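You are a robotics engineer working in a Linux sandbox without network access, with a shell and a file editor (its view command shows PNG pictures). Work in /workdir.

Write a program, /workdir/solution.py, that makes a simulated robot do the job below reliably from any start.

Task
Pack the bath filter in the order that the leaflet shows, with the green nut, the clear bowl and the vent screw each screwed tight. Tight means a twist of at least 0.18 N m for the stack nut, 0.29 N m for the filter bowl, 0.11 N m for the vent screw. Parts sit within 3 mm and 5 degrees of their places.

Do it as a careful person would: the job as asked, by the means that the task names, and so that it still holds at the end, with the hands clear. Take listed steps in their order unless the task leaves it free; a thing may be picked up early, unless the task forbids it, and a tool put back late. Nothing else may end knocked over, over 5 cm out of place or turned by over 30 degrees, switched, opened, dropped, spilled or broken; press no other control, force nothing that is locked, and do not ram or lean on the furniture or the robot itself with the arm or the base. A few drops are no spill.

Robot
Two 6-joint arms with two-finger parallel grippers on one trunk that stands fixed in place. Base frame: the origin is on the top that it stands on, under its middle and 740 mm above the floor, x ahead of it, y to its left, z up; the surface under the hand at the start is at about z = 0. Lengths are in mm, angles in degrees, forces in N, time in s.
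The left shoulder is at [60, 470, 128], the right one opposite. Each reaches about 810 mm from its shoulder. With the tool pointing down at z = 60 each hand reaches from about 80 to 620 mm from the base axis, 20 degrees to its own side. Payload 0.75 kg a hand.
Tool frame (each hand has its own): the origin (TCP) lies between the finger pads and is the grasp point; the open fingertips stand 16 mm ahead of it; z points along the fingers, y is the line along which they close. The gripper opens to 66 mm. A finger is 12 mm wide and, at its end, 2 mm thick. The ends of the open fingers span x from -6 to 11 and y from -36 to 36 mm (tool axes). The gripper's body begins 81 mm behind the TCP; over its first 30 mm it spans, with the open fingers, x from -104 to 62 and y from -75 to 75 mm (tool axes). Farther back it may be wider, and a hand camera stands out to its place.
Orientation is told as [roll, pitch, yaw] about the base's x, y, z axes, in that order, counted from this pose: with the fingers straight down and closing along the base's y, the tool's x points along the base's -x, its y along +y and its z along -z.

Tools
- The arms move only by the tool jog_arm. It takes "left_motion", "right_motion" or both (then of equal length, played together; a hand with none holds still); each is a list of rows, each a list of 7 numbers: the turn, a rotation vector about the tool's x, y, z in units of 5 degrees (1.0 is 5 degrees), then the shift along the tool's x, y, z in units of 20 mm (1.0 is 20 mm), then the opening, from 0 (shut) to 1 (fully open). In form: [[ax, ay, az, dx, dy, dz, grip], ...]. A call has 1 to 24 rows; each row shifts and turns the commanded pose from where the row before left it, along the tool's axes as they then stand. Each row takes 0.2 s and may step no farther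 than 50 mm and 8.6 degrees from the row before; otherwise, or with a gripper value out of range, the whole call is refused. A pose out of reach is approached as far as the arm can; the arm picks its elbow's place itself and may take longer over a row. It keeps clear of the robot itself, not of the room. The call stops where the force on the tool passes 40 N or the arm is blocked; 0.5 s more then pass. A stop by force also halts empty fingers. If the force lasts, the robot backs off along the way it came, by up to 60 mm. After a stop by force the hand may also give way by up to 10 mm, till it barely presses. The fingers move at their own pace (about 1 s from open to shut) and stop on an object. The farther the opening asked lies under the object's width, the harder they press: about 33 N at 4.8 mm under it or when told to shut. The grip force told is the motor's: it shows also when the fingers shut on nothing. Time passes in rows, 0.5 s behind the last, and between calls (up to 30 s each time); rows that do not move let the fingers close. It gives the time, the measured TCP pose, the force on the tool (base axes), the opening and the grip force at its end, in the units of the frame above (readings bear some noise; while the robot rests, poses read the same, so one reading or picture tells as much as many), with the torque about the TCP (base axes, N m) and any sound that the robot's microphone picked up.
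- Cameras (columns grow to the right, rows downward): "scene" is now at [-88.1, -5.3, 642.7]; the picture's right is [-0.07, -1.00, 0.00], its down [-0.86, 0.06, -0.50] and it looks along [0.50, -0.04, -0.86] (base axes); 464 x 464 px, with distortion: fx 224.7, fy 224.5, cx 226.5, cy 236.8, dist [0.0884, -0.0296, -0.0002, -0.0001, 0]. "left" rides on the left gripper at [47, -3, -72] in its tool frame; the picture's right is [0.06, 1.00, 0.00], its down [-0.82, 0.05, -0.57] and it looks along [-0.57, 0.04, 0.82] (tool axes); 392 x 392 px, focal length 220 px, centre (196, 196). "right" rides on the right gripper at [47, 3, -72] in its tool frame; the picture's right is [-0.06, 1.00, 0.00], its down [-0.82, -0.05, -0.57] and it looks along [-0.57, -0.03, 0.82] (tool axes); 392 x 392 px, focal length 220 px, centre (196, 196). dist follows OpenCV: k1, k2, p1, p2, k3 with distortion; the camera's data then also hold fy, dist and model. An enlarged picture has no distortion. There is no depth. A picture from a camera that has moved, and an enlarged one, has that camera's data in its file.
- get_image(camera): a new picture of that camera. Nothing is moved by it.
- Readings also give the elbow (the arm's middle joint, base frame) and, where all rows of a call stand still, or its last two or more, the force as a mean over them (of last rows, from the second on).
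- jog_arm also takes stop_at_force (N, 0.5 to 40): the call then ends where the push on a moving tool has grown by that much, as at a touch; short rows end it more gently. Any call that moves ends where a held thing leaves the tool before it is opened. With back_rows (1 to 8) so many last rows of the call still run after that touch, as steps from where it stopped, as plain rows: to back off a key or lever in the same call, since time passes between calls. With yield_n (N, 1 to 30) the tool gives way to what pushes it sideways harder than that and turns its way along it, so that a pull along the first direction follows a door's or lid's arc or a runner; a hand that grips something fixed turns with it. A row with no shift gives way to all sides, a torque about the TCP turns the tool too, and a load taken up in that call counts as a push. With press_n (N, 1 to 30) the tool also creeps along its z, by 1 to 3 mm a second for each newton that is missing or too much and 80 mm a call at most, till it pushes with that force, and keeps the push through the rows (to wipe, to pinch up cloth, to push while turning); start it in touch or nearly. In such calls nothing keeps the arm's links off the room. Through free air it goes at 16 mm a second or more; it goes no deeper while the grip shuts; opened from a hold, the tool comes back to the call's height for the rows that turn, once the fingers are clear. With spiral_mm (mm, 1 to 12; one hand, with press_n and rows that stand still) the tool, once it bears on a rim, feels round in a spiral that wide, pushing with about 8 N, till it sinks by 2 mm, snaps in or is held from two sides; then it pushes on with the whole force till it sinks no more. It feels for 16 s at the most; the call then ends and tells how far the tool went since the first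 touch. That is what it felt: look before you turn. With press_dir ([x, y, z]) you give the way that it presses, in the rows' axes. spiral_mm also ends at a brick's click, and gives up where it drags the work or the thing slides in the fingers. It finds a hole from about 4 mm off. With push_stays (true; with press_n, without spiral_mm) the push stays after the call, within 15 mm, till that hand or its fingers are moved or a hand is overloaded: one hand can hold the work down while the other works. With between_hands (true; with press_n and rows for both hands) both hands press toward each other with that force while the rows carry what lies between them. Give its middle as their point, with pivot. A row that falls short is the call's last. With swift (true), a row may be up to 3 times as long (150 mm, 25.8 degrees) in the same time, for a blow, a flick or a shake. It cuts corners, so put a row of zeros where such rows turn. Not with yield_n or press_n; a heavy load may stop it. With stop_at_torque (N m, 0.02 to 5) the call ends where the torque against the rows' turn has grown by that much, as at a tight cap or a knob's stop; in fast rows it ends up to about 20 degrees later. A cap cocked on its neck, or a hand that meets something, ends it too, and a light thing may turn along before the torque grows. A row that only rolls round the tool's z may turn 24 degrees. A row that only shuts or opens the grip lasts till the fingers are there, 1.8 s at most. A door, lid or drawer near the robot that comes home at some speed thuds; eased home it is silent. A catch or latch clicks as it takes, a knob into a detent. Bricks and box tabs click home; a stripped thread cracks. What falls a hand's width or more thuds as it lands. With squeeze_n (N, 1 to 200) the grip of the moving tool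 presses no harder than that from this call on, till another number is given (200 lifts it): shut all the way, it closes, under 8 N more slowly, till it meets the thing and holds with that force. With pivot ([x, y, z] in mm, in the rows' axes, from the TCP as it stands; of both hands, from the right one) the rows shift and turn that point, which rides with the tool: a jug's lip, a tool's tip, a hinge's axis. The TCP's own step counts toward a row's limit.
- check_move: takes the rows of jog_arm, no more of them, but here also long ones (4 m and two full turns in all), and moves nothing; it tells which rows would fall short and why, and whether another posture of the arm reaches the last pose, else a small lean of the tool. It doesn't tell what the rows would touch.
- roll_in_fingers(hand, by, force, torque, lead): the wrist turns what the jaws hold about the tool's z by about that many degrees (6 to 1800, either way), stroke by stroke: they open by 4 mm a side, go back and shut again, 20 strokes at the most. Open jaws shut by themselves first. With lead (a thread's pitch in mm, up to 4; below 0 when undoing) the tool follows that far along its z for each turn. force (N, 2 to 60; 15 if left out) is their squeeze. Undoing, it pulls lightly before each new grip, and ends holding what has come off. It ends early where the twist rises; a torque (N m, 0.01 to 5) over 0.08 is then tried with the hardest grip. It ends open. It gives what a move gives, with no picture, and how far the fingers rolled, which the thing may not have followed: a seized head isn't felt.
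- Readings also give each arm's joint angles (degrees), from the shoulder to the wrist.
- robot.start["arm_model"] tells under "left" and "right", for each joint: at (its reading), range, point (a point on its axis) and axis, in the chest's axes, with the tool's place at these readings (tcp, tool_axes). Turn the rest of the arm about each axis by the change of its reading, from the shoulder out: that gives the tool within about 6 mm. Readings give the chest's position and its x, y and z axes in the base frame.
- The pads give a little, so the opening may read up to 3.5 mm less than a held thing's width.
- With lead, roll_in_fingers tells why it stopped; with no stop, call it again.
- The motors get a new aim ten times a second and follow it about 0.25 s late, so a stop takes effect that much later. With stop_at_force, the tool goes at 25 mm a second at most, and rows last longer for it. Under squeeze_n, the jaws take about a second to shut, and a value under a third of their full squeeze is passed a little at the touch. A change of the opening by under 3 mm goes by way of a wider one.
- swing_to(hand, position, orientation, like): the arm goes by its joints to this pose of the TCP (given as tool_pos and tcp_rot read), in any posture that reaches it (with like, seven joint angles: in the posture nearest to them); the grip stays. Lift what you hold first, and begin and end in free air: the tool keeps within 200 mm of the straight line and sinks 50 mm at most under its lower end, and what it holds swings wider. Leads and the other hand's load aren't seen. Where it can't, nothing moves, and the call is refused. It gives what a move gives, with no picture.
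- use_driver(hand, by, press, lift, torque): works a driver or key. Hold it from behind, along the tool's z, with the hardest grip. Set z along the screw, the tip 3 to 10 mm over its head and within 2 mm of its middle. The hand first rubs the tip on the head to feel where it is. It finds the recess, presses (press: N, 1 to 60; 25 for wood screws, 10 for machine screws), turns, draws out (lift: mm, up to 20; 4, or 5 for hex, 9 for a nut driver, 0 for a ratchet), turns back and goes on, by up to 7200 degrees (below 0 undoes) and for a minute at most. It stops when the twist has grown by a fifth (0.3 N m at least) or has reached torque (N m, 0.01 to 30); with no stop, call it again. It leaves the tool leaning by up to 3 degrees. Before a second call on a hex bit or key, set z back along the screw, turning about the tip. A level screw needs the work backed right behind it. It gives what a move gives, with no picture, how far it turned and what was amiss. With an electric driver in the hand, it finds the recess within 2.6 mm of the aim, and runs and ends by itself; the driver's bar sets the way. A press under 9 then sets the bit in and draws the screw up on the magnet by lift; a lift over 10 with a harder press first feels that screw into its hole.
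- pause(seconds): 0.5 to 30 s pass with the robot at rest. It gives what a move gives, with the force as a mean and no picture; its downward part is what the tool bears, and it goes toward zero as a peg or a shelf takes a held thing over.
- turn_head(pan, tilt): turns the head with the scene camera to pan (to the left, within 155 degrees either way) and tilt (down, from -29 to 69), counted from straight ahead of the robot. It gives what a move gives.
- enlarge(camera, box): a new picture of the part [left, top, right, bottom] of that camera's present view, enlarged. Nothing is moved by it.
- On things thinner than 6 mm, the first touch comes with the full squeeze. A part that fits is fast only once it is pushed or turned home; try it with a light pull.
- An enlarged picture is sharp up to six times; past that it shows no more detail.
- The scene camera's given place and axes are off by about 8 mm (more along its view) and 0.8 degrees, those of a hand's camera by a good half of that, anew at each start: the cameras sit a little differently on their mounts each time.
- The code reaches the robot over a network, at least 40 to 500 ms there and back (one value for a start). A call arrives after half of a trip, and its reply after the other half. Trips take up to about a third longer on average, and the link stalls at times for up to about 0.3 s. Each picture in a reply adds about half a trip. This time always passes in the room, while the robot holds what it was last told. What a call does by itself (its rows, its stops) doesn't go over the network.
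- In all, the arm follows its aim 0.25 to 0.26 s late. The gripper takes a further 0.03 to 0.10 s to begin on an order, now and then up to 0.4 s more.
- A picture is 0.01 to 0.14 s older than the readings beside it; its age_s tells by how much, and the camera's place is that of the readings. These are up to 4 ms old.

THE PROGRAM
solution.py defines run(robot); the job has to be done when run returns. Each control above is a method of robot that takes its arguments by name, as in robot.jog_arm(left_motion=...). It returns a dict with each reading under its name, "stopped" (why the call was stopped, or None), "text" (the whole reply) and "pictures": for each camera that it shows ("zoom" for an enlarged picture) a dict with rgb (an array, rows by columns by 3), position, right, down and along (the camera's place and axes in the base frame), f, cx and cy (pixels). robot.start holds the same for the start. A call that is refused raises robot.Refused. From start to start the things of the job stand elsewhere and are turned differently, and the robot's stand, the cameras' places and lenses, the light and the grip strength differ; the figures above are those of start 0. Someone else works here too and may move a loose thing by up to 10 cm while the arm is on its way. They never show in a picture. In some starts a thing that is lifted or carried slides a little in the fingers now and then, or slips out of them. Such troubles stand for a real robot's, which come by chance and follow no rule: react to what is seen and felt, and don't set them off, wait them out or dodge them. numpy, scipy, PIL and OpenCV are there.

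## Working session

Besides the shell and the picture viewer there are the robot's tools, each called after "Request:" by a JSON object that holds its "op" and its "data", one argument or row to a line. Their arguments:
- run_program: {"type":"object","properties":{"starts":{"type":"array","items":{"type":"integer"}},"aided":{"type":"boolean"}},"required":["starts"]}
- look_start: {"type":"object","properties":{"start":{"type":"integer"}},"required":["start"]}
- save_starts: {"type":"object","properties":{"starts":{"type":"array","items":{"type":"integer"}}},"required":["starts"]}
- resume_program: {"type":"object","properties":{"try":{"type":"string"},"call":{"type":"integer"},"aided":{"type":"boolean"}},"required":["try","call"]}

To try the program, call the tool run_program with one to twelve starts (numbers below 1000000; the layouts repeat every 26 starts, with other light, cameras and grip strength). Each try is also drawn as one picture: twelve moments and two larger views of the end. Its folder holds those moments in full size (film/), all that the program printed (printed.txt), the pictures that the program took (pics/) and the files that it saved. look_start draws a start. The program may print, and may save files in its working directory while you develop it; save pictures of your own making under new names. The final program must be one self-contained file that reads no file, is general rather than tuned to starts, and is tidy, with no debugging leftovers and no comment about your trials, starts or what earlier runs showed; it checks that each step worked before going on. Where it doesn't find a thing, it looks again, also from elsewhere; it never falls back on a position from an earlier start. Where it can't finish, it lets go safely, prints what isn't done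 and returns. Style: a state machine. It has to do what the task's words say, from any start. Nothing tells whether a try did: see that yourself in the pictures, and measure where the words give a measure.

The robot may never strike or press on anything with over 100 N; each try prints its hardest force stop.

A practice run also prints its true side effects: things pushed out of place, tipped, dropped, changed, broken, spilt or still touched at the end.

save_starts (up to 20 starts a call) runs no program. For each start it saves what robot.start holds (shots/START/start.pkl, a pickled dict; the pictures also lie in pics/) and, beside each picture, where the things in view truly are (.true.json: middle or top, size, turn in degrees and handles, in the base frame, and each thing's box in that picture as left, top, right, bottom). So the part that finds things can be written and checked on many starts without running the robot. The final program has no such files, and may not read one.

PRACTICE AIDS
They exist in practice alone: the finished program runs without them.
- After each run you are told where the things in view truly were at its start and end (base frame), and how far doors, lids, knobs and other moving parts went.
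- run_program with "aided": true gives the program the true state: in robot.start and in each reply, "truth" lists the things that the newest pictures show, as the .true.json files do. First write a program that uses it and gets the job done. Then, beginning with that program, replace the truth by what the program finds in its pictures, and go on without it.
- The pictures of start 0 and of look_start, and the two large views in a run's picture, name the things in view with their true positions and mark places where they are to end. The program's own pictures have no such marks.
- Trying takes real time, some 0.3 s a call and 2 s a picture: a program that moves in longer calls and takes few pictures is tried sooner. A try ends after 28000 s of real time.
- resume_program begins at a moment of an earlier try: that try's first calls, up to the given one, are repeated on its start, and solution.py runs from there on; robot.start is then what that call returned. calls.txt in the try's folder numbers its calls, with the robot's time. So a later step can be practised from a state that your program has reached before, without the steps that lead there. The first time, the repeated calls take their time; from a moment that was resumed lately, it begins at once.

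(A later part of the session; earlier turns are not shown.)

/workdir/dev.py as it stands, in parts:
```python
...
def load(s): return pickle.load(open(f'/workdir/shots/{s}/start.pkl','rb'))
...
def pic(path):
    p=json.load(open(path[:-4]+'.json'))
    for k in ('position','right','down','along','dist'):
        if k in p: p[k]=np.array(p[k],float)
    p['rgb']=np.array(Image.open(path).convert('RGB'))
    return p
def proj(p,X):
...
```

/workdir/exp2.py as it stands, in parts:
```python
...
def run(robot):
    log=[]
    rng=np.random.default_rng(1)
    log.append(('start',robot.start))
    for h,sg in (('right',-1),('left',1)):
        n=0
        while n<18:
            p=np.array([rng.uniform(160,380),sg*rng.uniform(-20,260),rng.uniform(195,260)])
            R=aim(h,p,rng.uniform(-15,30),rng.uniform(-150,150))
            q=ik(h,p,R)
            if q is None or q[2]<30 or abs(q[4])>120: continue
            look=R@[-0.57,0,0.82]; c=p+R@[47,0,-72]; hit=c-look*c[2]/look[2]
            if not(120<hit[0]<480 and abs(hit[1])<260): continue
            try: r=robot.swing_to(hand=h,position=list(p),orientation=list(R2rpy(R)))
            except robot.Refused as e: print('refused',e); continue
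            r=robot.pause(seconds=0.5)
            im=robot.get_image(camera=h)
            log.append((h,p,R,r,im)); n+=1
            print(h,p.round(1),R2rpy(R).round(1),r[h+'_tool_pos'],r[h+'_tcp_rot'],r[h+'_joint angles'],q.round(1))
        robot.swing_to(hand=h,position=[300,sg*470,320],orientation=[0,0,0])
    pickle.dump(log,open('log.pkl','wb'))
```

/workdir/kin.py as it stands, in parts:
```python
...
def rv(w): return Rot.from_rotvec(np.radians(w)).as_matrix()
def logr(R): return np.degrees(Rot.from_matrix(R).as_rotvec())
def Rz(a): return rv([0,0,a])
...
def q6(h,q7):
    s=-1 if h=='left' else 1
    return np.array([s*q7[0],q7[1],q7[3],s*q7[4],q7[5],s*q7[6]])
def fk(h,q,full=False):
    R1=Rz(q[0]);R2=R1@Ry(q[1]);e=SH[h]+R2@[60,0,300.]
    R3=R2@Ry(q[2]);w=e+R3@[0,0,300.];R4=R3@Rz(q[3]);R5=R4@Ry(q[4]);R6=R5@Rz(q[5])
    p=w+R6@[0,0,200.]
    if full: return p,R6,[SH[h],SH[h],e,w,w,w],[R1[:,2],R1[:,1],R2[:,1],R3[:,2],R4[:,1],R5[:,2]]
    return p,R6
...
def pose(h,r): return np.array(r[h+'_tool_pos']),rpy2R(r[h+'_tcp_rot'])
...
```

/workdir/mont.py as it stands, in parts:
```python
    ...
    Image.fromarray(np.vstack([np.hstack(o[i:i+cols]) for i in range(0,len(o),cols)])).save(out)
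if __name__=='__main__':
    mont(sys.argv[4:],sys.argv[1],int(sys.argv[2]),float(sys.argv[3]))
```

Request:
{"op": "run_program", "data": {
  "starts": [6,9,24],
  "aided": true
}}

```text
start 6: the program ran to its end; ended at 131 s after 110 calls; force stops 0; side effects: none; picture: runs/006_start6/film.png
truly, at the start (base frame, mm): seal ring middle [475.0, 150.0, 14.0], turned -90.0 degrees; grid disc middle [382.0, 175.0, 4.0], turned -40.0 degrees; felt pad middle [256.0, -268.0, 4.0], turned 136.0 degrees; grid disc middle [160.0, 221.0, 4.0], turned 114.0 degrees; carbon pad middle [71.0, -84.0, 4.0], turned -42.0 degrees; grid disc middle [129.0, 102.0, 4.0], turned 122.0 degrees; felt pad middle [232.0, -140.0, 4.0], turned -121.0 degrees; grid disc middle [151.0, -71.0, 4.0], turned -59.0 degrees; carbon pad middle [442.0, -98.0, 4.0], turned -22.0 degrees; grid disc middle [239.0, 184.0, 4.0], turned -74.0 degrees; felt pad middle [222.0, 22.0, 4.0], turned -3.0 degrees; press disc middle [454.0, -207.0, 4.0], turned 39.0 degrees; stack nut middle [484.0, 253.0, 7.0], turned 111.0 degrees; filter bowl middle [349.0, -249.0, 65.0], turned 112.0 degrees; vent screw middle [277.0, 87.0, 11.0], turned -51.0 degrees; trial strip middle [367.0, 347.0, 14.0], turned -95.0 degrees
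truly, at the end (base frame, mm): seal ring middle [475.0, 150.0, 14.0], turned -90.0 degrees; grid disc middle [382.0, 175.0, 4.0], turned -40.0 degrees; felt pad middle [256.0, -268.0, 4.0], turned 136.0 degrees; grid disc middle [160.0, 221.0, 4.0], turned 114.0 degrees; carbon pad middle [71.0, -84.0, 4.0], turned -42.0 degrees; grid disc middle [129.0, 102.0, 4.0], turned 122.0 degrees; felt pad middle [232.0, -140.0, 4.0], turned -121.0 degrees; grid disc middle [151.0, -71.0, 4.0], turned -59.0 degrees; carbon pad middle [442.0, -98.0, 4.0], turned -22.0 degrees; grid disc middle [239.0, 184.0, 4.0], turned -74.0 degrees; felt pad middle [222.0, 22.0, 4.0], turned -3.0 degrees; press disc middle [454.0, -207.0, 4.0], turned 39.0 degrees; stack nut middle [484.0, 253.0, 7.0], turned 111.0 degrees; filter bowl middle [349.0, -249.0, 65.0], turned 112.0 degrees; vent screw middle [277.0, 87.0, 11.0], turned -51.0 degrees; rectifier middle [285.0, -635.0, 59.0], turned -90.0 degrees
08.6] [-15.5  20.8  88. ] [322.9, 108.5, 200.9] [-14.6, 19.7, 88.3] [54.0, 1.6, 0.0, 96.8, 0.0, 57.2, 144.8] [ -54.1    1.4   95.8    0.    57.1 -145. ]
left [226.8 259.7 212. ] [ 12.7 -19.6 -85.5] [227.0, 259.1, 208.3] [12.3, -19.0, -85.4] [51.6, -31.6, 0.0, 125.8, 0.0, 63.4, -31.8] [-51.6 -32.4 125.7   0.   63.4  31.7]
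left [337.3 156.5 218.6] [-12.1  15.1  91.9] [334.6, 157.5, 211.2] [-11.5, 14.2, 91.9] [48.7, -0.9, 0.0, 96.2, -0.1, 66.4, 142.0] [ -48.5   -1.2   95.4   -0.    66.6 -142.1]
left [258.3  84.1 226. ] [ 9.2  1.1 20.5] [258.6, 85.6, 219.7] [10.2, 1.0, 20.8] [62.7, 22.6, 0.0, 60.9, -0.1, 106.8, 83.4] [-62.8  22.2  60.1  -0.  107.  -83.2]
left [283.7  88.6 246.5] [  11.6    3.8 -167.6] [284.6, 86.7, 233.9] [9.8, 3.3, -167.9] [59.6, 9.6, 0.0, 77.3, 0.0, 82.8, -108.6] [-59.6   7.9  77.3  -0.   82.6 108.4]
left [176.5 249.6 230.1] [  3.1 -19.6 -71.4] [176.8, 249.5, 226.8] [3.0, -18.7, -71.3] [62.1, -33.3, 0.0, 122.4, 0.0, 72.0, -8.8] [-62.1 -34.1 122.5   0.   71.7   8.8]
left [294.5 -10.5 207.1] [  5.7 -14.3 -85.9] [295.2, -7.5, 198.6] [5.3, -13.4, -85.5] [63.8, 25.6, 0.0, 60.7, 0.0, 79.4, -21.1] [-64.   25.4  59.5   0.   79.8  21.2]
left [317.8  57.4 203.7] [12.8 -1.7 39.4] [317.5, 57.1, 196.5] [13.9, -1.8, 39.0] [58.1, 42.2, 0.0, 32.3, 0.0, 119.5, 97.3] [-58.   41.5  31.8   0.  119.6 -97.5]
left [335.2 168.  249.9] [-17.1  21.5  92.3] [335.3, 166.6, 240.2] [-15.9, 20.2, 92.5] [47.7, -6.7, 0.0, 99.2, 0.1, 61.9, 143.0] [ -47.7   -8.1   99.2    0.    61.7 -143.2]
left [186.   80.9 201.1] [-11.4  -3.7   0.2] [185.2, 83.7, 193.8] [-10.4, -3.4, 0.4] [72.1, 2.1, 0.0, 94.7, 0.0, 72.3, 72.2] [-72.1   1.7  93.9   0.   72.4 -71.9]
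left [218.2  60.7 201.4] [  13.2  -12.8 -115.6] [216.2, 64.0, 193.6] [12.2, -11.9, -115.2] [69.0, 3.8, 0.0, 93.7, 0.0, 65.6, -45.0] [-68.9   3.4  92.9   0.   65.4  45.2]
left [293.4 -10.5 222.9] [-15.4   3.5  38.5] [291.4, -9.2, 214.1] [-14.4, 3.3, 38.1] [64.2, 25.6, 0.0, 57.9, 0.1, 81.7, 102.7] [ -64.1   25.3   56.7   -0.    82.2 -103.1]
left [173.6   6.  257.6] [-14.4 -12.4 -26. ] [174.0, 3.5, 242.6] [-12.9, -11.0, -26.0] [76.3, 12.5, 0.0, 72.5, 0.0, 78.1, 48.9] [-76.2  10.8  72.5  -0.   77.9 -48.6]
left [189.1  88.3 217. ] [-10.6 -22.1 -44.9] [188.1, 86.7, 206.7] [-9.9, -20.6, -45.0] [71.6, -5.7, 0.0, 103.6, -0.1, 59.3, 24.7] [-71.3  -7.1 103.6   0.   59.2 -24.4]
left [262.5   5.8 236.1] [-8.2  9.8 73.2] [261.1, 6.9, 228.2] [-7.6, 9.0, 72.8] [66.5, 21.7, 0.0, 60.8, 0.0, 85.7, 139.9] [ -66.4   21.5   59.6   -0.    86.1 -140.4]

start 9: the program ran to its end; ended at 140 s after 110 calls; force stops 0; side effects: none; picture: runs/006_start9/film.png
truly, at the start (base frame, mm): seal ring middle [475.0, 100.0, 14.0], turned -90.0 degrees; grid disc middle [231.0, 147.0, 4.0], turned 56.0 degrees; felt pad middle [238.0, -236.0, 4.0], turned 90.0 degrees; grid disc middle [248.0, -12.0, 4.0], turned 163.0 degrees; carbon pad middle [304.0, -228.0, 4.0], turned -17.0 degrees; grid disc middle [319.0, -134.0, 4.0], turned -2.0 degrees; felt pad middle [413.0, -174.0, 4.0], turned -170.0 degrees; grid disc middle [131.0, 101.0, 4.0], turned -117.0 degrees; carbon pad middle [420.0, -276.0, 4.0], turned 90.0 degrees; grid disc middle [432.0, 228.0, 4.0], turned 126.0 degrees; felt pad middle [137.0, -159.0, 4.0], turned 98.0 degrees; press disc middle [459.0, -95.0, 4.0], turned -27.0 degrees; stack nut middle [374.0, 93.0, 7.0], turned 158.0 degrees;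 filter bowl middle [435.0, -367.0, 65.0], turned -24.0 degrees; vent screw middle [282.0, 69.0, 11.0], turned 0.0 degrees; trial strip middle [299.0, 292.0, 14.0], turned -93.0 degrees
truly, at the end (base frame, mm): seal ring middle [475.0, 100.0, 14.0], turned -90.0 degrees; grid disc middle [231.0, 147.0, 4.0], turned 56.0 degrees; felt pad middle [238.0, -236.0, 4.0], turned 90.0 degrees; grid disc middle [248.0, -12.0, 4.0], turned 163.0 degrees; carbon pad middle [304.0, -228.0, 4.0], turned -17.0 degrees; grid disc middle [319.0, -134.0, 4.0], turned -2.0 degrees; felt pad middle [413.0, -174.0, 4.0], turned -170.0 degrees; grid disc middle [131.0, 101.0, 4.0], turned -117.0 degrees; carbon pad middle [420.0, -276.0, 4.0], turned 90.0 degrees; grid disc middle [432.0, 228.0, 4.0], turned 126.0 degrees; felt pad middle [137.0, -159.0, 4.0], turned 98.0 degrees; press disc middle [459.0, -95.0, 4.0], turned -27.0 degrees; stack nut middle [374.0, 93.0, 7.0], turned 158.0 degrees; filter bowl middle [435.0, -367.0, 65.0], turned -24.0 degrees; vent screw middle [282.0, 69.0, 11.0], turned 0.0 degrees; trial rack middle [355.0, 530.0, 70.0], turned -90.0 degrees
.6] [-15.5  20.8  88. ] [323.4, 107.8, 200.4] [-14.8, 19.8, 88.0] [53.9, 1.7, 0.0, 96.8, 0.1, 57.0, 144.5] [ -54.1    1.4   95.8    0.    57.1 -145. ]
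left [226.8 259.7 212. ] [ 12.7 -19.6 -85.5] [226.7, 259.2, 208.0] [12.2, -18.9, -85.5] [51.6, -31.6, 0.0, 125.8, 0.0, 63.4, -31.8] [-51.6 -32.4 125.7   0.   63.4  31.7]
left [337.3 156.5 218.6] [-12.1  15.1  91.9] [335.2, 158.4, 211.7] [-11.6, 14.2, 91.6] [48.6, -1.0, 0.0, 96.2, 0.0, 66.5, 141.6] [ -48.5   -1.2   95.4   -0.    66.6 -142.1]
left [258.3  84.1 226. ] [ 9.2  1.1 20.5] [258.3, 85.1, 220.1] [10.2, 1.4, 20.8] [62.7, 22.7, 0.0, 60.7, 0.2, 106.9, 83.3] [-62.8  22.2  60.1  -0.  107.  -83.2]
left [283.7  88.6 246.5] [  11.6    3.8 -167.6] [283.7, 86.0, 233.8] [10.0, 3.3, -167.8] [59.8, 9.5, 0.0, 77.4, -0.1, 82.6, -108.3] [-59.6   7.9  77.3  -0.   82.6 108.4]
left [176.5 249.6 230.1] [  3.1 -19.6 -71.4] [176.3, 249.5, 226.7] [3.1, -18.6, -71.6] [62.2, -33.4, 0.0, 122.6, -0.1, 72.0, -8.9] [-62.1 -34.1 122.5   0.   71.7   8.8]
left [294.5 -10.5 207.1] [  5.7 -14.3 -85.9] [294.6, -8.0, 198.1] [5.1, -13.2, -85.6] [63.8, 25.9, 0.0, 60.3, 0.1, 79.7, -21.2] [-64.   25.4  59.5   0.   79.8  21.2]
left [317.8  57.4 203.7] [12.8 -1.7 39.4] [316.3, 57.4, 197.0] [13.9, -1.6, 39.1] [58.1, 41.8, 0.0, 32.9, 0.2, 119.2, 97.4] [-58.   41.5  31.8   0.  119.6 -97.5]
left [335.2 168.  249.9] [-17.1  21.5  92.3] [335.5, 166.7, 240.2] [-16.2, 20.3, 92.5] [47.8, -6.8, 0.0, 99.3, 0.0, 61.8, 143.1] [ -47.7   -8.1   99.2    0.    61.7 -143.2]
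left [186.   80.9 201.1] [-11.4  -3.7   0.2] [185.7, 83.6, 194.6] [-10.5, -3.3, 0.3] [72.0, 2.1, 0.0, 94.6, 0.1, 72.3, 71.9] [-72.1   1.7  93.9   0.   72.4 -71.9]
left [218.2  60.7 201.4] [  13.2  -12.8 -115.6] [216.0, 62.5, 194.6] [12.5, -12.2, -115.5] [69.0, 3.7, 0.0, 93.5, 0.0, 65.3, -45.1] [-68.9   3.4  92.9   0.   65.4  45.2]
left [293.4 -10.5 222.9] [-15.4   3.5  38.5] [291.5, -10.0, 214.8] [-14.5, 3.4, 38.2] [64.2, 25.7, 0.0, 57.5, 0.2, 81.8, 102.7] [ -64.1   25.3   56.7   -0.    82.2 -103.1]
left [173.6   6.  257.6] [-14.4 -12.4 -26. ] [174.4, 3.4, 242.2] [-12.8, -11.0, -26.1] [76.2, 12.6, 0.0, 72.4, 0.0, 78.1, 48.8] [-76.2  10.8  72.5  -0.   77.9 -48.6]
left [189.1  88.3 217. ] [-10.6 -22.1 -44.9] [188.4, 87.3, 207.0] [-10.1, -20.6, -44.9] [71.4, -5.7, 0.0, 103.7, 0.2, 59.3, 24.5] [-71.3  -7.1 103.6   0.   59.2 -24.4]
left [262.5   5.8 236.1] [-8.2  9.8 73.2] [261.0, 6.1, 228.3] [-7.4, 8.9, 73.0] [66.5, 22.2, 0.0, 60.1, 0.1, 86.2, 140.0] [ -66.4   21.5   59.6   -0.    86.1 -140.4]

start 24: the program ran to its end; ended at 150 s after 110 calls; force stops 0; side effects: none; picture: runs/006_start24/film.png
truly, at the start (base frame, mm): seal ring middle [475.0, 100.0, 14.0], turned -90.0 degrees; grid disc middle [236.0, 199.0, 4.0], turned 180.0 degrees; felt pad middle [295.0, -245.0, 4.0], turned -73.0 degrees; grid disc middle [149.0, -96.0, 4.0], turned -34.0 degrees; carbon pad middle [326.0, 112.0, 4.0], turned -46.0 degrees; grid disc middle [470.0, -55.0, 4.0], turned -164.0 degrees; felt pad middle [487.0, 19.0, 4.0], turned 99.0 degrees; grid disc middle [398.0, 81.0, 4.0], turned 18.0 degrees; carbon pad middle [142.0, -244.0, 4.0], turned 1.0 degrees; grid disc middle [150.0, 153.0, 4.0], turned -57.0 degrees; felt pad middle [479.0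, -218.0, 4.0], turned 37.0 degrees; press disc middle [449.0, -146.0, 4.0], turned 83.0 degrees; stack nut middle [267.0, -4.0, 7.0], turned -25.0 degrees; filter bowl middle [494.0, -335.0, 65.0], turned 63.0 degrees; vent screw middle [243.0, 57.0, 11.0], turned 168.0 degrees; trial strip middle [299.0, 292.0, 14.0], turned -93.0 degrees
truly, at the end (base frame, mm): seal ring middle [475.0, 100.0, 14.0], turned -90.0 degrees; grid disc middle [236.0, 199.0, 4.0], turned 180.0 degrees; felt pad middle [295.0, -245.0, 4.0], turned -73.0 degrees; grid disc middle [149.0, -96.0, 4.0], turned -34.0 degrees; carbon pad middle [326.0, 112.0, 4.0], turned -46.0 degrees; grid disc middle [470.0, -55.0, 4.0], turned -164.0 degrees; felt pad middle [487.0, 19.0, 4.0], turned 99.0 degrees; grid disc middle [398.0, 81.0, 4.0], turned 18.0 degrees; carbon pad middle [142.0, -244.0, 4.0], turned 1.0 degrees; grid disc middle [150.0, 153.0, 4.0], turned -57.0 degrees; felt pad middle [479.0, -218.0, 4.0], turned 37.0 degrees; press disc middle [449.0, -146.0, 4.0], turned 83.0 degrees; stack nut middle [267.0, -4.0, 7.0], turned -25.0 degrees; filter bowl middle [494.0, -335.0, 65.0], turned 63.0 degrees; vent screw middle [243.0, 57.0, 11.0], turned 168.0 degrees; trial rack middle [355.0, 530.0, 70.0], turned -90.0 degrees
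8.6] [-15.5  20.8  88. ] [323.8, 106.7, 201.6] [-14.9, 20.1, 88.3] [54.1, 1.7, 0.0, 96.6, -0.1, 56.9, 145.1] [ -54.1    1.4   95.8    0.    57.1 -145. ]
left [226.8 259.7 212. ] [ 12.7 -19.6 -85.5] [227.0, 259.1, 208.2] [12.0, -18.9, -85.3] [51.5, -31.5, 0.0, 125.7, 0.1, 63.6, -31.9] [-51.6 -32.4 125.7   0.   63.4  31.7]
left [337.3 156.5 218.6] [-12.1  15.1  91.9] [334.6, 157.8, 212.3] [-11.5, 14.3, 91.9] [48.7, -1.0, 0.0, 96.1, 0.0, 66.5, 142.0] [ -48.5   -1.2   95.4   -0.    66.6 -142.1]
left [258.3  84.1 226. ] [ 9.2  1.1 20.5] [258.1, 84.8, 219.4] [10.2, 1.3, 20.6] [62.7, 22.7, 0.0, 60.8, 0.1, 106.8, 83.2] [-62.8  22.2  60.1  -0.  107.  -83.2]
left [283.7  88.6 246.5] [  11.6    3.8 -167.6] [284.2, 86.5, 233.5] [9.9, 3.3, -167.6] [59.7, 9.5, 0.0, 77.5, -0.1, 82.5, -108.3] [-59.6   7.9  77.3  -0.   82.6 108.4]
left [176.5 249.6 230.1] [  3.1 -19.6 -71.4] [176.9, 249.6, 226.4] [3.1, -18.7, -71.6] [62.1, -33.3, 0.0, 122.6, -0.1, 71.8, -9.0] [-62.1 -34.1 122.5   0.   71.7   8.8]
left [294.5 -10.5 207.1] [  5.7 -14.3 -85.9] [294.6, -8.4, 198.9] [5.1, -13.2, -85.5] [63.9, 26.0, 0.0, 60.0, 0.1, 80.0, -21.1] [-64.   25.4  59.5   0.   79.8  21.2]
left [317.8  57.4 203.7] [12.8 -1.7 39.4] [317.3, 57.6, 197.2] [13.8, -1.6, 38.9] [58.0, 42.0, 0.0, 32.6, 0.2, 119.3, 97.2] [-58.   41.5  31.8   0.  119.6 -97.5]
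left [335.2 168.  249.9] [-17.1  21.5  92.3] [335.5, 166.7, 239.5] [-16.1, 20.3, 92.3] [47.7, -6.8, 0.0, 99.4, 0.1, 61.7, 142.9] [ -47.7   -8.1   99.2    0.    61.7 -143.2]
left [186.   80.9 201.1] [-11.4  -3.7   0.2] [185.4, 83.1, 195.3] [-10.6, -3.2, 0.5] [71.9, 2.0, 0.0, 94.6, 0.3, 72.4, 72.0] [-72.1   1.7  93.9   0.   72.4 -71.9]
left [218.2  60.7 201.4] [  13.2  -12.8 -115.6] [216.6, 63.1, 194.5] [12.4, -12.1, -115.2] [69.0, 3.8, 0.0, 93.5, -0.1, 65.5, -45.0] [-68.9   3.4  92.9   0.   65.4  45.2]
left [293.4 -10.5 222.9] [-15.4   3.5  38.5] [292.1, -9.6, 215.1] [-14.6, 3.3, 38.2] [64.2, 25.6, 0.0, 57.7, 0.1, 81.8, 102.8] [ -64.1   25.3   56.7   -0.    82.2 -103.1]
left [173.6   6.  257.6] [-14.4 -12.4 -26. ] [174.7, 3.8, 242.5] [-13.0, -11.0, -26.1] [76.1, 12.4, 0.0, 72.7, 0.1, 77.9, 48.7] [-76.2  10.8  72.5  -0.   77.9 -48.6]
left [189.1  88.3 217. ] [-10.6 -22.1 -44.9] [188.8, 87.7, 207.1] [-9.8, -20.5, -45.2] [71.4, -5.6, 0.0, 103.5, 0.1, 59.6, 24.3] [-71.3  -7.1 103.6   0.   59.2 -24.4]
left [262.5   5.8 236.1] [-8.2  9.8 73.2] [261.1, 6.6, 228.5] [-7.7, 9.0, 72.9] [66.6, 21.7, 0.0, 60.7, 0.0, 85.6, 140.1] [ -66.4   21.5   59.6   -0.    86.1 -140.4]
```

```bash
cd /workdir; ls runs; ls runs/006*; cut -c1-200 runs/006*/printed.txt | head -8
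```

```text
002_start1
004_start6
005_start6
006_start24
006_start6
006_start9
runs/006_start24:
calls.txt
film
film.png
log.pkl
pics
printed.txt
solution.py

runs/006_start6:
calls.txt
film
film.png
log.pkl
pics
printed.txt
solution.py

runs/006_start9:
calls.txt
film
film.png
log.pkl
pics
printed.txt
solution.py
right [ 272.6 -246.1  204.4] [-23.6 -14.9 106.1] [272.0, -245.7, 199.1] [-22.6, -14.3, 105.9] [46.7, -25.8, 0.0, 124.7, -0.2, 54.6, -56.3] [ 46.5 -26.7 124.7  -0.   54.4 -56.5]
right [ 253.1 -211.8  221.6] [  -6.1    7.6 -165.5] [252.1, -213.7, 216.3] [-5.7, 7.1, -165.8] [53.2, -13.2, 0.0, 107.1, -0.1, 77.0, -141.4] [  53.2  -13.4  106.2    0.    77.4 -141.7]
right [ 325.8 -130.7  216.4] [-17.8 -10.4 112.6] [322.6, -133.3, 209.3] [-16.7, -9.6, 112.7] [52.1, 0.6, 0.0, 95.0, -0.1, 65.2, -59.2] [ 51.9   0.4  94.2  -0.   65.  -59. ]
right [259.8 -17.5 221.2] [  5.5   1.9 137.6] [260.6, -17.8, 214.4] [6.5, 2.2, 137.4] [66.1, 37.6, 0.0, 36.3, 0.0, 112.9, -71.3] [ 66.2  37.   35.9   0.  113.  -71.3]
right [325.1 -58.5 226.5] [ 20.3  21.4 -77.4] [323.9, -56.9, 211.1] [18.8, 19.9, -77.8] [57.5, 7.9, 0.0, 87.4, -0.1, 57.5, 138.6] [ 57.2   6.3  87.2  -0.   57.4 138.5]
right [ 310.3 -200.4  207.5] [-21.1   0.9 139.6] [309.8, -199.5, 199.1] [-19.7, 0.8, 139.5] [47.3, -10.4, 0.0, 109.3, -0.1, 61.3, -92.4] [ 47.1 -11.6 109.2   0.   61.3 -92.6]
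right [ 177.9 -219.5  251. ] [ -3.8 -24.2  74. ] [179.2, -218.8, 246.2] [-3.8, -23.3, 74.2] [64.7, -30.6, 0.0, 118.2, 0.0, 69.0, -8.8] [ 64.8 -31.4 118.    0.   69.   -8.4]
right [220.3  18.  237. ] [ 17.1   3.2 -28.4] [221.2, 16.6, 228.9] [16.4, 2.9, -28.4] [71.7, 19.6, 0.0, 64.6, 0.0, 79.1, 100.5] [ 71.8  19.4  63.6  -0.   79.6 100.7]
```

```bash
cd /workdir; cat > ov.py <<'E'
from dev import *
import sys
log=pickle.load(open(sys.argv[1]+'/log.pkl','rb'))
print(log[1][4]['truth'][:1] if isinstance(log[1][4]['truth'],list) else log[1][4]['truth'])
ims=[]
for e in [log[i] for i in (1,2,4,6,8,12,20,22,26)]:
    h,p,R,r,im=e
    P=im['pictures'][h]; a=P['rgb'].copy()
    for t in im['truth']:
        if t['size'][0]==42:
            th=np.linspace(0,2*np.pi,40)
            c=np.array(t['centre'])+[0,0,4]
            uv=proj(P,c+21*np.stack([np.cos(th),np.sin(th),0*th],-1))
            cv2.polylines(a,[np.int32(uv*16)],True,(255,0,0),1,cv2.LINE_AA,4)
            b=t['box']; cv2.rectangle(a,(b[0],b[1]),(b[2],b[3]),(255,0,255))
    ims.append(a)
Image.fromarray(np.vstack([np.hstack(ims[i:i+3]) for i in (0,3,6)])).save('v/a.png')
E
python3 ov.py runs/006_start6
```

```text
[{'name': 'seal ring', 'centre': [475.0, 150.0, 14.0], 'size': [58.0, 58.0, 4.0], 'yaw': -90.0, 'tilt': 0, 'foot_top_z': [12.0, 16.0]}]Traceback (most recent call last):
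  File "/workdir/ov.py", line 15, in <module>
    b=t['box']; cv2.rectangle(a,(b[0],b[1]),(b[2],b[3]),(255,0,255))
      ~^^^^^^^
KeyError: 'box'
```

View /workdir/v/a.png

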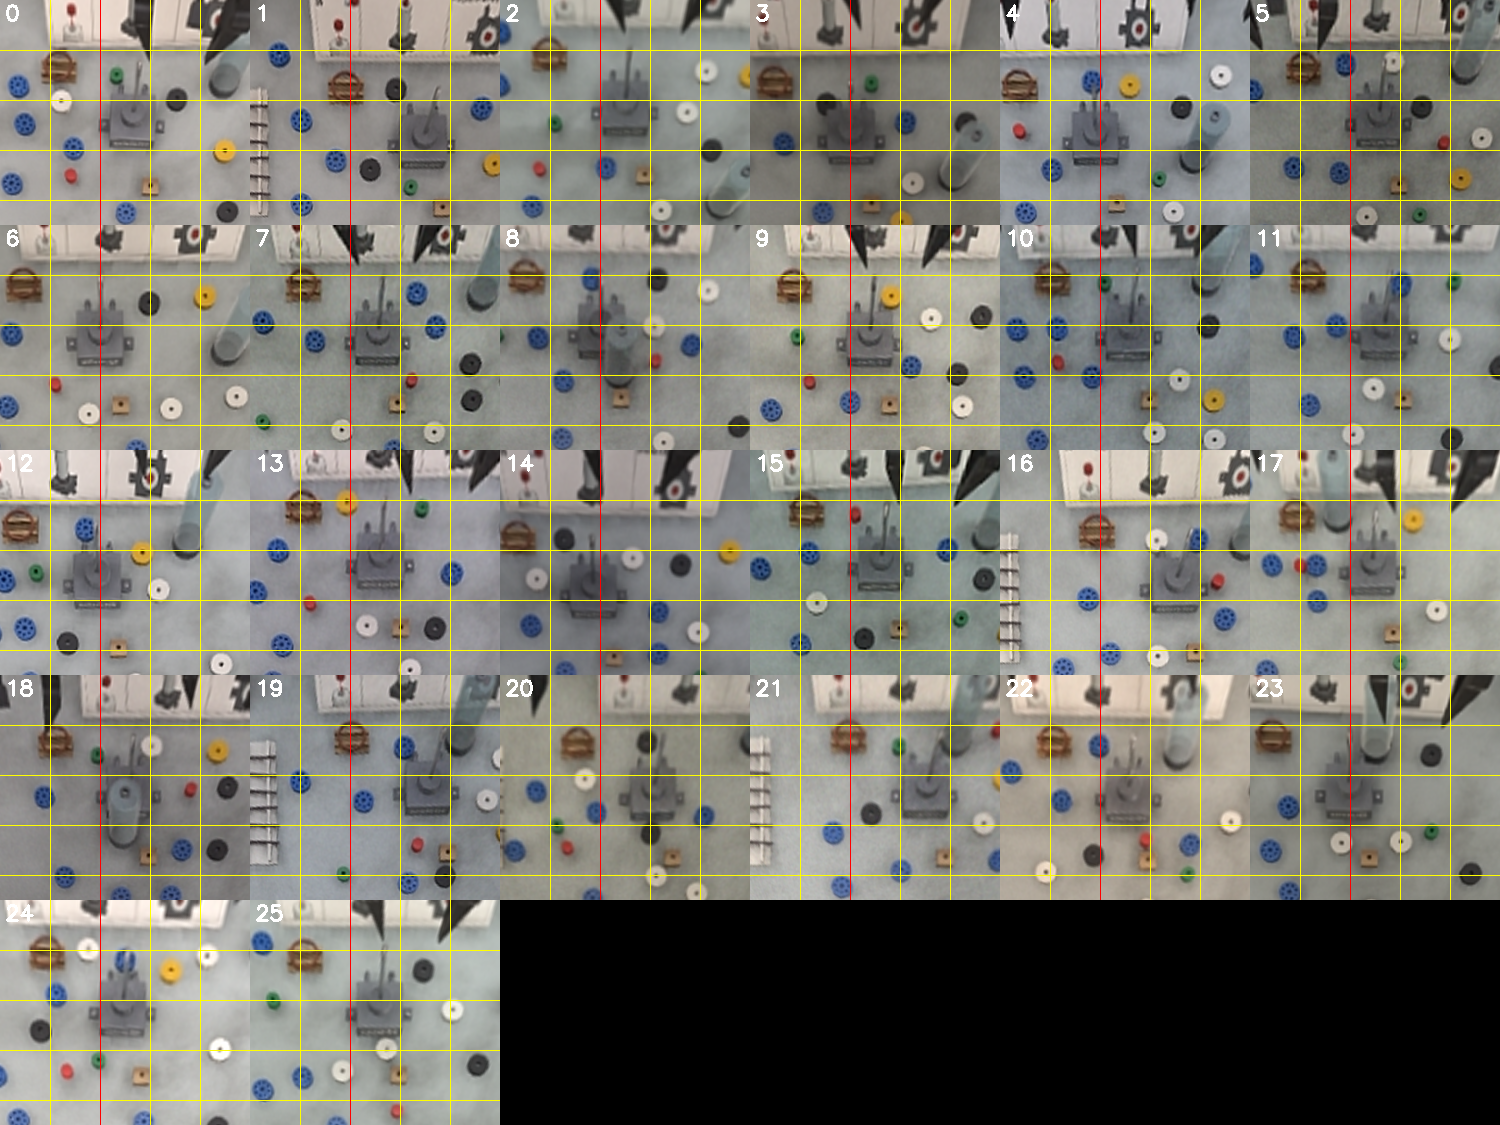

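```bash
cd /workdir; sed -i '/t\[.box.\]/d' ov.py; python3 ov.py runs/006_start6 >/dev/null && echo ok
```

```text
ok
```

View /workdir/v/a.png

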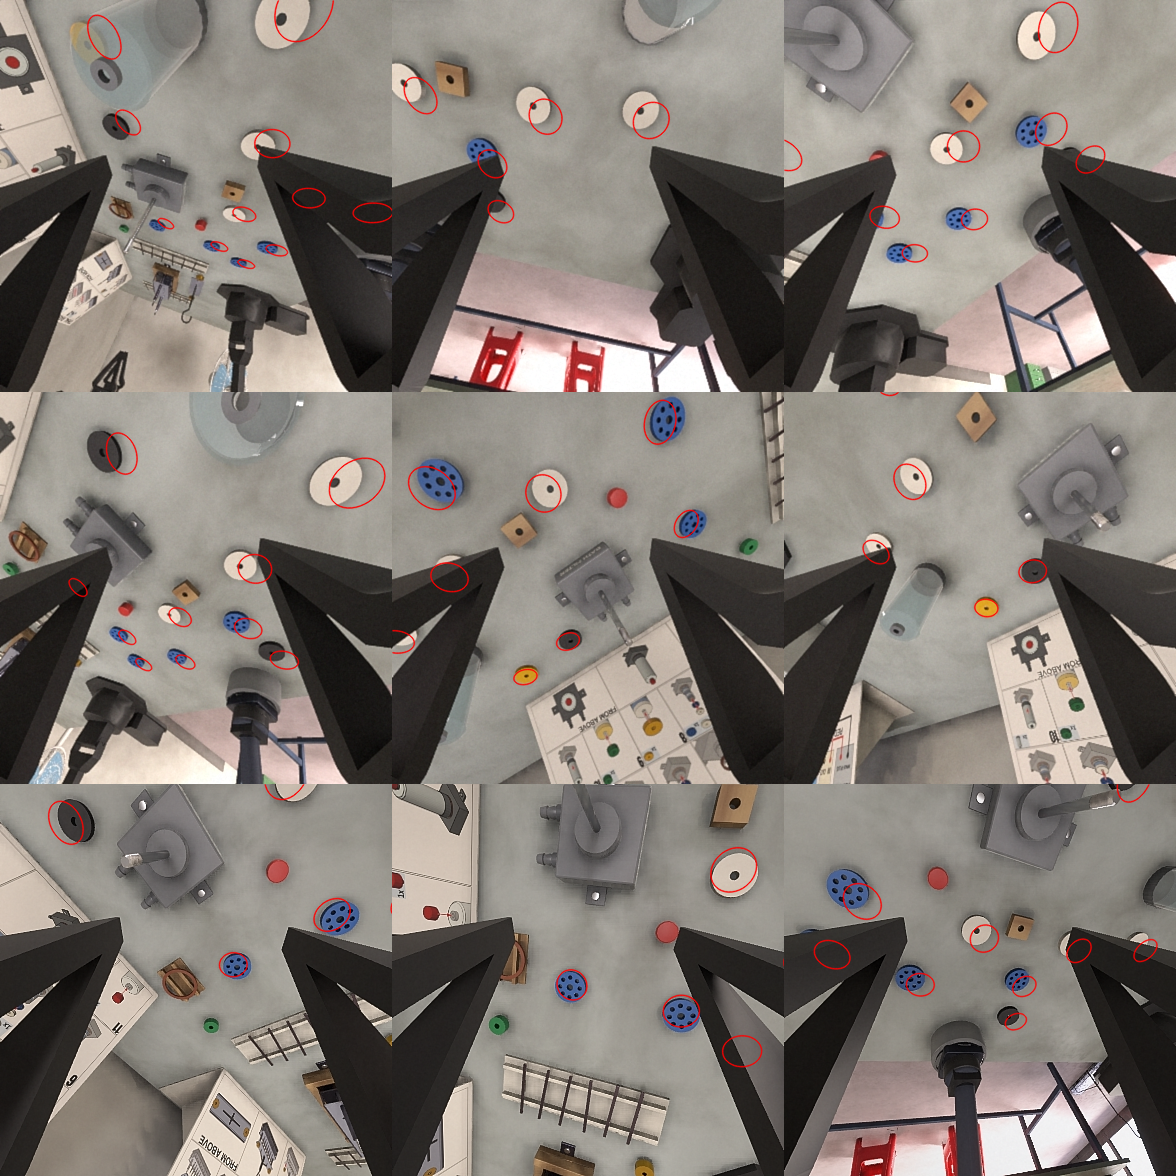

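```bash
cd /workdir; cat > an1.py <<'E'
from dev import *
from kin import *
import sys
from scipy.optimize import least_squares
from scipy import ndimage as ndi
def feats(rgb):
    a=cv2.GaussianBlur(rgb.astype(np.float32),(0,0),0.7)
    l=a.mean(2); s=a.max(2)-a.min(2)
    m=(s<0.15*l)&(l>70)&(l<200)
    w=np.median(a[m],0); a=a/w
    r,g,b=a[...,0],a[...,1],a[...,2]; l=a.mean(2)
    return {'grid disc':(b-r)/(l+.15),'press disc':(np.minimum(r,g*1.3)-b)/(l+.15)*.5,'felt pad':a.min(2)-1,'carbon pad':1-a.max(2)}
TH={'grid disc':.3,'press disc':.3,'felt pad':.22,'carbon pad':.45}
def blobs(F):
    out=[]
    for k,f in F.items():
        cs,_=cv2.findContours((f>TH[k]).astype(np.uint8),cv2.RETR_EXTERNAL,cv2.CHAIN_APPROX_NONE)
        for c in cs:
            if len(c)<20: continue
            (x,y),(a,b),an=cv2.fitEllipse(c); A=cv2.contourArea(c)
            if abs(A/(np.pi*a*b/4)-1)<.07 and a>8 and b<120 and c.min()>1 and c.max()<390: out.append((k,x+.5,y+.5,b))
    return out
def cam(P,x):
    Q=dict(P);D=rv(x[3:]);Q['position']=P['position']+x[:3]
    for k in ('right','down','along'): Q[k]=D@P[k]
    return Q
def edges(P,F,t,w=3):
    c=np.array(t['centre']);th=np.arange(48)*2*np.pi/48;n3=np.stack([np.cos(th),np.sin(th),0*th],-1)
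    X=c+21*n3+[0,0,4]
    if t['name']!='felt pad':
        X[((P['position']-X)*n3).sum(1)>0,2]-=8
    T=np.cross([0,0,1],n3);uv=proj(P,X);tg=proj(P,X+.1*T)-uv;n=np.stack([tg[:,1],-tg[:,0]],-1);n/=np.linalg.norm(n,axis=1)[:,None]
    n*=np.sign(((proj(P,X+.1*n3)-uv)*n).sum(1))[:,None]
    s=np.arange(-w,w+.01,.25);S=uv[:,None]+s[None,:,None]*n[:,None]-.5
    v=ndi.map_coordinates(F[t['name']],[S[...,1],S[...,0]],order=1)
    g=-ndi.gaussian_filter1d(v,2,axis=1,order=1,mode='nearest');i=g[:,1:-1].argmax(1)+1;k=np.arange(48)
    d=s[i]+.25*.5*(g[k,i-1]-g[k,i+1])/(g[k,i-1]-2*g[k,i]+g[k,i+1]-1e-9)
    return X,uv+np.clip(d,-w,w)[:,None]*n,n
def solve(P,T):
    F=feats(P['rgb']);B=blobs(F)
    T=[t for t in T if t['name'] in TH];U=[proj(P,t['centre']) for t in T]
    best=[]
    for t,u in zip(T,U):
        for b in B:
            o=np.array(b[1:3])-u
            if b[0]!=t['name'] or np.linalg.norm(o)>45: continue
            m=[(t2,b2) for t2,u2 in zip(T,U) for b2 in B if b2[0]==t2['name'] and np.linalg.norm(np.array(b2[1:3])-u2-o)<11]
            if len(m)>len(best): best=m
    if len(best)<3: return None
    x=least_squares(lambda x:np.r_[np.concatenate([proj(cam(P,x),np.array(t['centre'])+[0,0,4*(t['name']=='felt pad')])-b[1:3] for t,b in best]),x[:3]/10,x[3:]/5],np.zeros(6)).x
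    for it in range(3):
        E=[edges(cam(P,x),F,t) for t,b in best];X,uv,n=[np.concatenate(z) for z in zip(*E)]
        s=least_squares(lambda x:((proj(cam(P,x),X)-uv)*n).sum(1),x,loss='soft_l1',f_scale=.4);x=s.x
    return x,len(best),np.median(abs(s.fun))
if __name__=='__main__':
  for run in sys.argv[1:]:
    log=pickle.load(open(run+'/log.pkl','rb'));res=[]
    for h,p,R,r,im in log[1:]:
        P=im['pictures'][h];o=solve(P,log[0][1]['truth'])
        if o is None: continue
        x,n,e=o;q=q6(h,r[h+'_joint angles']);pm,Rm=pose(h,r)
        pf,Rf=fk(h,q)
        Q=cam(P,x);Rc=np.array([Q[k] for k in ('right','down','along')]).T
        res.append((h,pm,Rm,q,Q['position'],Rc,n,P['position'],np.array([P[k] for k in ('right','down','along')]).T))
        A=Rz(q[0]).T;tcp=Q['position']+rv(x[3:])@(pm-P['position'])-pm
        if run==sys.argv[1]: print(h[0],n,'%.2f'%e,'q',q.round(0),'dTCP(arm)',(A@tcp).round(1),'rot(arm)',(A@x[3:]).round(1),'fk',np.linalg.norm(pf-pm).round(1),(Rm.T@(P['position']-pm)).round(1))
    pickle.dump(res,open(run+'/poses.pkl','wb'))
E
python3 an1.py runs/006_start6 runs/006_start9 runs/006_start24
```

```text
r 5 0.50 q [ 46. -26. 125.  -0.  55. -56.] dTCP(arm) [-8.5 -1.5 -4.4] rot(arm) [1.7 2.2 0.4] fk 0.7 [ 46.8   3.6 -70.8]
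r 7 0.52 q [ 52.   1.  95.  -0.  65. -59.] dTCP(arm) [-10.2  -2.1  -2.9] rot(arm) [1.7 2.2 0.5] fk 0.5 [ 46.6   3.1 -71. ]
r 5 0.27 q [ 66.  37.  37.   0. 112. -71.] dTCP(arm) [-10.8  -5.8   2.7] rot(arm) [2.5 2.7 1.2] fk 0.7 [ 47.    2.6 -71. ]Traceback (most recent call last):
  File "/workdir/an1.py", line 59, in <module>
    P=im['pictures'][h];o=solve(P,log[0][1]['truth'])
                          ~~~~~^^^^^^^^^^^^^^^^^^^^^^
  File "/workdir/an1.py", line 40, in solve
    F=feats(P['rgb']);B=blobs(F)
                        ~~~~~^^^
  File "/workdir/an1.py", line 21, in blobs
    if abs(A/(np.pi*a*b/4)-1)<.07 and a>8 and b<120 and c.min()>1 and c.max()<390: out.append((k,x+.5,y+.5,b))
           ~^^~~~~~~~~~~~~
ZeroDivisionError: float division by zero
```

```bash
cd /workdir; sed -i 's/(np.pi\*a\*b\/4)-1/(np.pi*a*b\/4+1e-9)-1/' an1.py; python3 an1.py runs/006_start6 runs/006_start9 runs/006_start24
cat > an2.py <<'E'
from kin import *
import pickle,sys
from scipy.optimize import least_squares
np.set_printoptions(suppress=True,linewidth=160)
def grav(h,q):
    p,R,pts,ax=fk(h,q,True)
    ms=[(0.8,(pts[1]+pts[2])/2,1),(0.7,(pts[2]+pts[3])/2,2),(0.9,pts[3]+R[:,2]*80,5)]
    return np.array([sum(np.dot(np.cross(c-pts[j],[0,0,-9.81*m]),ax[j]) for m,c,k in ms if k>=j) for j in range(6)])/1000
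for run in sys.argv[1:]:
  res=pickle.load(open(run+'/poses.pkl','rb'))
  for h in ('right','left'):
    D=[r for r in res if r[0]==h and r[6]>=4]
    def f(x):
        o=[]
        for _,pm,Rm,q,c,Rc,n,c0,Rc0 in D:
            g=grav(h,q);dq=x[:6].copy();dq[[1,2,4]]+=x[12:15]*g[[1,2,4]]
            p0,R0_=fk(h,q);p1,R1=fk(h,q+dq);p=pm+p1-p0;R=R1@R0_.T@Rm
            cc=p+R@(Rm.T@(c0-pm)+x[6:9]);RR=R@rv(x[9:12])@Rm.T@Rc0
            o.append(np.r_[cc-c,logr(RR@Rc.T)*4])
        return np.r_[np.concatenate(o),x[:6]/10,x[6:9]/10,x[9:12]/1,x[12:]/10]
    s=least_squares(f,np.zeros(15),loss='soft_l1');r=s.fun[:6*len(D)].reshape(-1,6)
    print(run,h,len(D),'dq',s.x[:6].round(2),'cam',s.x[6:12].round(1),'sag',s.x[12:].round(2),'med res',(np.median(abs(r),0)/[1,1,1,4,4,4]).round(2))
print(grav(h,D[0][3]))
E
python3 an2.py runs/006_start6 runs/006_start9 runs/006_start24
```

```text
r 5 0.50 q [ 46. -26. 125.  -0.  55. -56.] dTCP(arm) [-8.5 -1.5 -4.4] rot(arm) [1.7 2.2 0.4] fk 0.7 [ 46.8   3.6 -70.8]
r 7 0.52 q [ 52.   1.  95.  -0.  65. -59.] dTCP(arm) [-10.2  -2.1  -2.9] rot(arm) [1.7 2.2 0.5] fk 0.5 [ 46.6   3.1 -71. ]
r 5 0.27 q [ 66.  37.  37.   0. 112. -71.] dTCP(arm) [-10.8  -5.8   2.7] rot(arm) [2.5 2.7 1.2] fk 0.7 [ 47.    2.6 -71. ]
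r 4 0.17 q [ 57.   8.  87.   0.  58. 138.] dTCP(arm) [ -2.7 -11.6  -1.7] rot(arm) [1.2 1.8 0.4] fk 0.5 [ 47.8   2.1 -71.1]
r 9 0.35 q [ 47. -10. 109.  -0.  61. -93.] dTCP(arm) [-9.5 -4.7 -3.7] rot(arm) [1.7 2.4 0.4] fk 0.6 [ 46.6   3.2 -70.9]
r 8 0.38 q [ 64. -31. 118.   0.  69.  -9.] dTCP(arm) [-7.   0.8 -2. ] rot(arm) [1.9 2.1 1. ] fk 0.6 [ 47.2   3.8 -70.6]
r 6 0.34 q [ 72.  20.  65.   0.  80. 100.] dTCP(arm) [-2.5 -8.6 -0.2] rot(arm) [1.6 1.8 0.9] fk 0.7 [ 48.3   2.9 -70.9]
r 6 0.18 q [ 69.   7.  85.  -0.  69. 139.] dTCP(arm) [ -4.6 -11.5  -1. ] rot(arm) [1.4 1.9 0.6] fk 0.5 [ 48.3   2.8 -71. ]
r 6 0.19 q [69.  2. 85.  0. 90. 27.] dTCP(arm) [-4.5 -1.4  0.7] rot(arm) [2.5 2.  1. ] fk 0.8 [ 47.4   3.5 -70.9]
r 5 0.17 q [ 71. -21. 110.   0.  70. 116.] dTCP(arm) [-3.  -7.4 -0.5] rot(arm) [1.5 1.8 0.8] fk 0.6 [ 48.2   2.5 -70.9]
r 4 0.23 q [ 67.  32.  45.   0. 103.  68.] dTCP(arm) [-0.6 -5.5  0.3] rot(arm) [2.1 2.1 1.3] fk 0.4 [ 48.3   3.4 -70.9]
r 6 0.61 q [ 63. -13. 114.   0.  50. -77.] dTCP(arm) [-11.1  -4.7  -6.1] rot(arm) [1.6 2.3 0.2] fk 0.3 [ 46.9   3.2 -71. ]
r 4 0.53 q [71. 14. 78.  0. 69. 59.] dTCP(arm) [-4.3 -5.4 -2.7] rot(arm) [1.7 1.3 0.9] fk 0.7 [ 48.1   3.3 -70.8]
r 7 0.43 q [ 72.   0.  94.  -0.  72. -13.] dTCP(arm) [-8.5 -0.8 -0.8] rot(arm) [2.1 2.2 0.6] fk 0.5 [ 47.2   3.5 -70.9]
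r 5 0.22 q [ 48.  -3.  93.   0.  90. -16.] dTCP(arm) [-5.3  0.3  0.5] rot(arm) [2.8 2.1 0.8] fk 0.2 [ 47.5   3.5 -71. ]
r 6 0.38 q [ 68.  31.  50.   0. 102. -55.] dTCP(arm) [-10.7  -4.6   1.6] rot(arm) [2.5 2.6 1.2] fk 0.7 [ 46.7   2.9 -71.1]
l 8 0.16 q [-72.   9.  84.  -0.  97.   2.] dTCP(arm) [11.3 -9.4 -5.5] rot(arm) [ 0.1 -2.   0.9] fk 0.6 [ 47.6  -2.9 -72.2]
l 3 0.18 q [ -56.   22.   58.   -0.   93. -105.] dTCP(arm) [ 1.3  2.7 -3.2] rot(arm) [-0.2 -1.9  0.9] fk 0.4 [ 47.5  -3.2 -72.1]
l 5 0.42 q [-50. -24. 114.  -0.  74.   6.] dTCP(arm) [10.  -6.1 -0.1] rot(arm) [-0.7 -2.1  0.9] fk 0.6 [ 47.1  -2.9 -72.2]
l 3 0.29 q [ -54.    2.   97.   -0.   57. -145.] dTCP(arm) [-1.6  3.5 -3.5] rot(arm) [-1.3 -1.6  1. ] fk 1.0 [ 47.8  -3.2 -71.9]
l 6 0.40 q [-52. -32. 126.  -0.  63.  32.] dTCP(arm) [ 7.7 -9.4  0.6] rot(arm) [-1.  -2.2  0.8] fk 0.4 [ 47.3  -2.6 -72. ]
l 3 0.39 q [-63.  23.  61.   0. 107. -83.] dTCP(arm) [ 13.3  -2.3 -11.7] rot(arm) [1.6 0.3 1.3] fk 0.7 [ 47.6  -2.8 -72.4]
l 5 0.21 q [-60.  10.  77.  -0.  83. 109.] dTCP(arm) [ -0.8 -12.9  -3.1] rot(arm) [-0.6 -1.8  0.8] fk 0.7 [ 47.6  -2.7 -72.3]
l 5 0.40 q [-62. -33. 122.  -0.  72.   9.] dTCP(arm) [ 9.4 -8.4  1.3] rot(arm) [-0.7 -2.3  0.9] fk 0.8 [ 47.2  -2.5 -72.4]
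l 3 0.15 q [-64.  26.  61.  -0.  79.  21.] dTCP(arm) [ 11.4 -16.4   1.4] rot(arm) [ 0.2 -1.8  1.5] fk 0.5 [ 47.2  -2.7 -72.3]
l 3 0.53 q [-58.  42.  32.  -0. 120. -97.] dTCP(arm) [  9.   -2.4 -13.8] rot(arm) [2.  0.5 1.2] fk 0.6 [ 47.7  -2.6 -72.3]
l 5 0.18 q [-72.   2.  95.  -0.  72. -72.] dTCP(arm) [ 9.7  0.4 -1.1] rot(arm) [-0.3 -1.7  1.1] fk 0.7 [ 47.7  -3.3 -72.5]
l 6 0.17 q [-69.   4.  94.  -0.  66.  45.] dTCP(arm) [  8.4 -14.7  -0.5] rot(arm) [-0.6 -2.2  0.9] fk 0.9 [ 47.4  -2.4 -72. ]
l 3 0.34 q [ -64.   26.   58.   -0.   82. -103.] dTCP(arm) [ 3.5  0.4 -3. ] rot(arm) [ 0.1 -1.8  1. ] fk 1.2 [ 47.5  -3.2 -72.1]
l 5 0.15 q [-76.  12.  72.  -0.  78. -49.] dTCP(arm) [11.9 -2.4  1.1] rot(arm) [-0.4 -2.   0.9] fk 0.4 [ 47.4  -2.8 -72.3]
l 6 0.18 q [-72.  -6. 104.   0.  59. -25.] dTCP(arm) [13.  -5.3  3.5] rot(arm) [-0.5 -1.9  0.9] fk 0.5 [ 47.4  -3.1 -72.3]
l 6 0.26 q [ -66.   22.   61.   -0.   86. -140.] dTCP(arm) [-1.   0.5 -4. ] rot(arm) [-0.5 -1.7  0.9] fk 0.4 [ 47.8  -2.8 -72.4]
runs/006_start6 right 16 dq [-1.8   0.51  0.49  2.34  1.82 -2.58] cam [-0.2  3.9 -3.6 -0.3 -0.1 -0. ] sag [-0.04 -0.05 -1.27] med res [1.12 0.8  0.46 0.1  0.14 0.07]
runs/006_start6 left 10 dq [-0.78 -1.05  0.07 -0.11 -1.9  -1.74] cam [-7.8 -3.1  4.2 -0.1 -0.2  0. ] sag [0.08 0.15 0.09] med res [0.41 1.03 0.33 0.09 0.14 0.02]
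runs/006_start9 right 16 dq [-0.04 -0.94 -0.3   0.84  0.08  0.36] cam [ 4.5  1.3 -3.8  0.   0.2 -0. ] sag [ 0.07 -0.01  1.36] med res [0.79 0.44 0.53 0.12 0.09 0.08]
runs/006_start9 left 6 dq [-1.05  1.7  -9.26  5.09  4.29 -4.91] cam [-2.3 12.5  3.5 -0.1 -0.  -0.1] sag [-0.07  2.19 -3.33] med res [0.5  3.2  1.46 0.36 0.16 0.15]
runs/006_start24 right 14 dq [-0.15  0.14  2.03  0.65 -0.84 -0.55] cam [ 2.  -3.5 -7.4 -0.2  0.1  0. ] sag [-0.07 -0.23 -0.95] med res [1.3  1.41 1.06 0.12 0.21 0.1 ]
runs/006_start24 left 9 dq [ 0.67  1.41 -7.11  0.73  2.08  4.74] cam [10.   4.  -7.   0.3 -0.2  0. ] sag [-0.02  1.78 -2.99] med res [0.69 1.37 1.05 0.47 0.22 0.18]
[ 0.          5.62449514  3.56067806  0.         -0.11536039 -0.        ]
```

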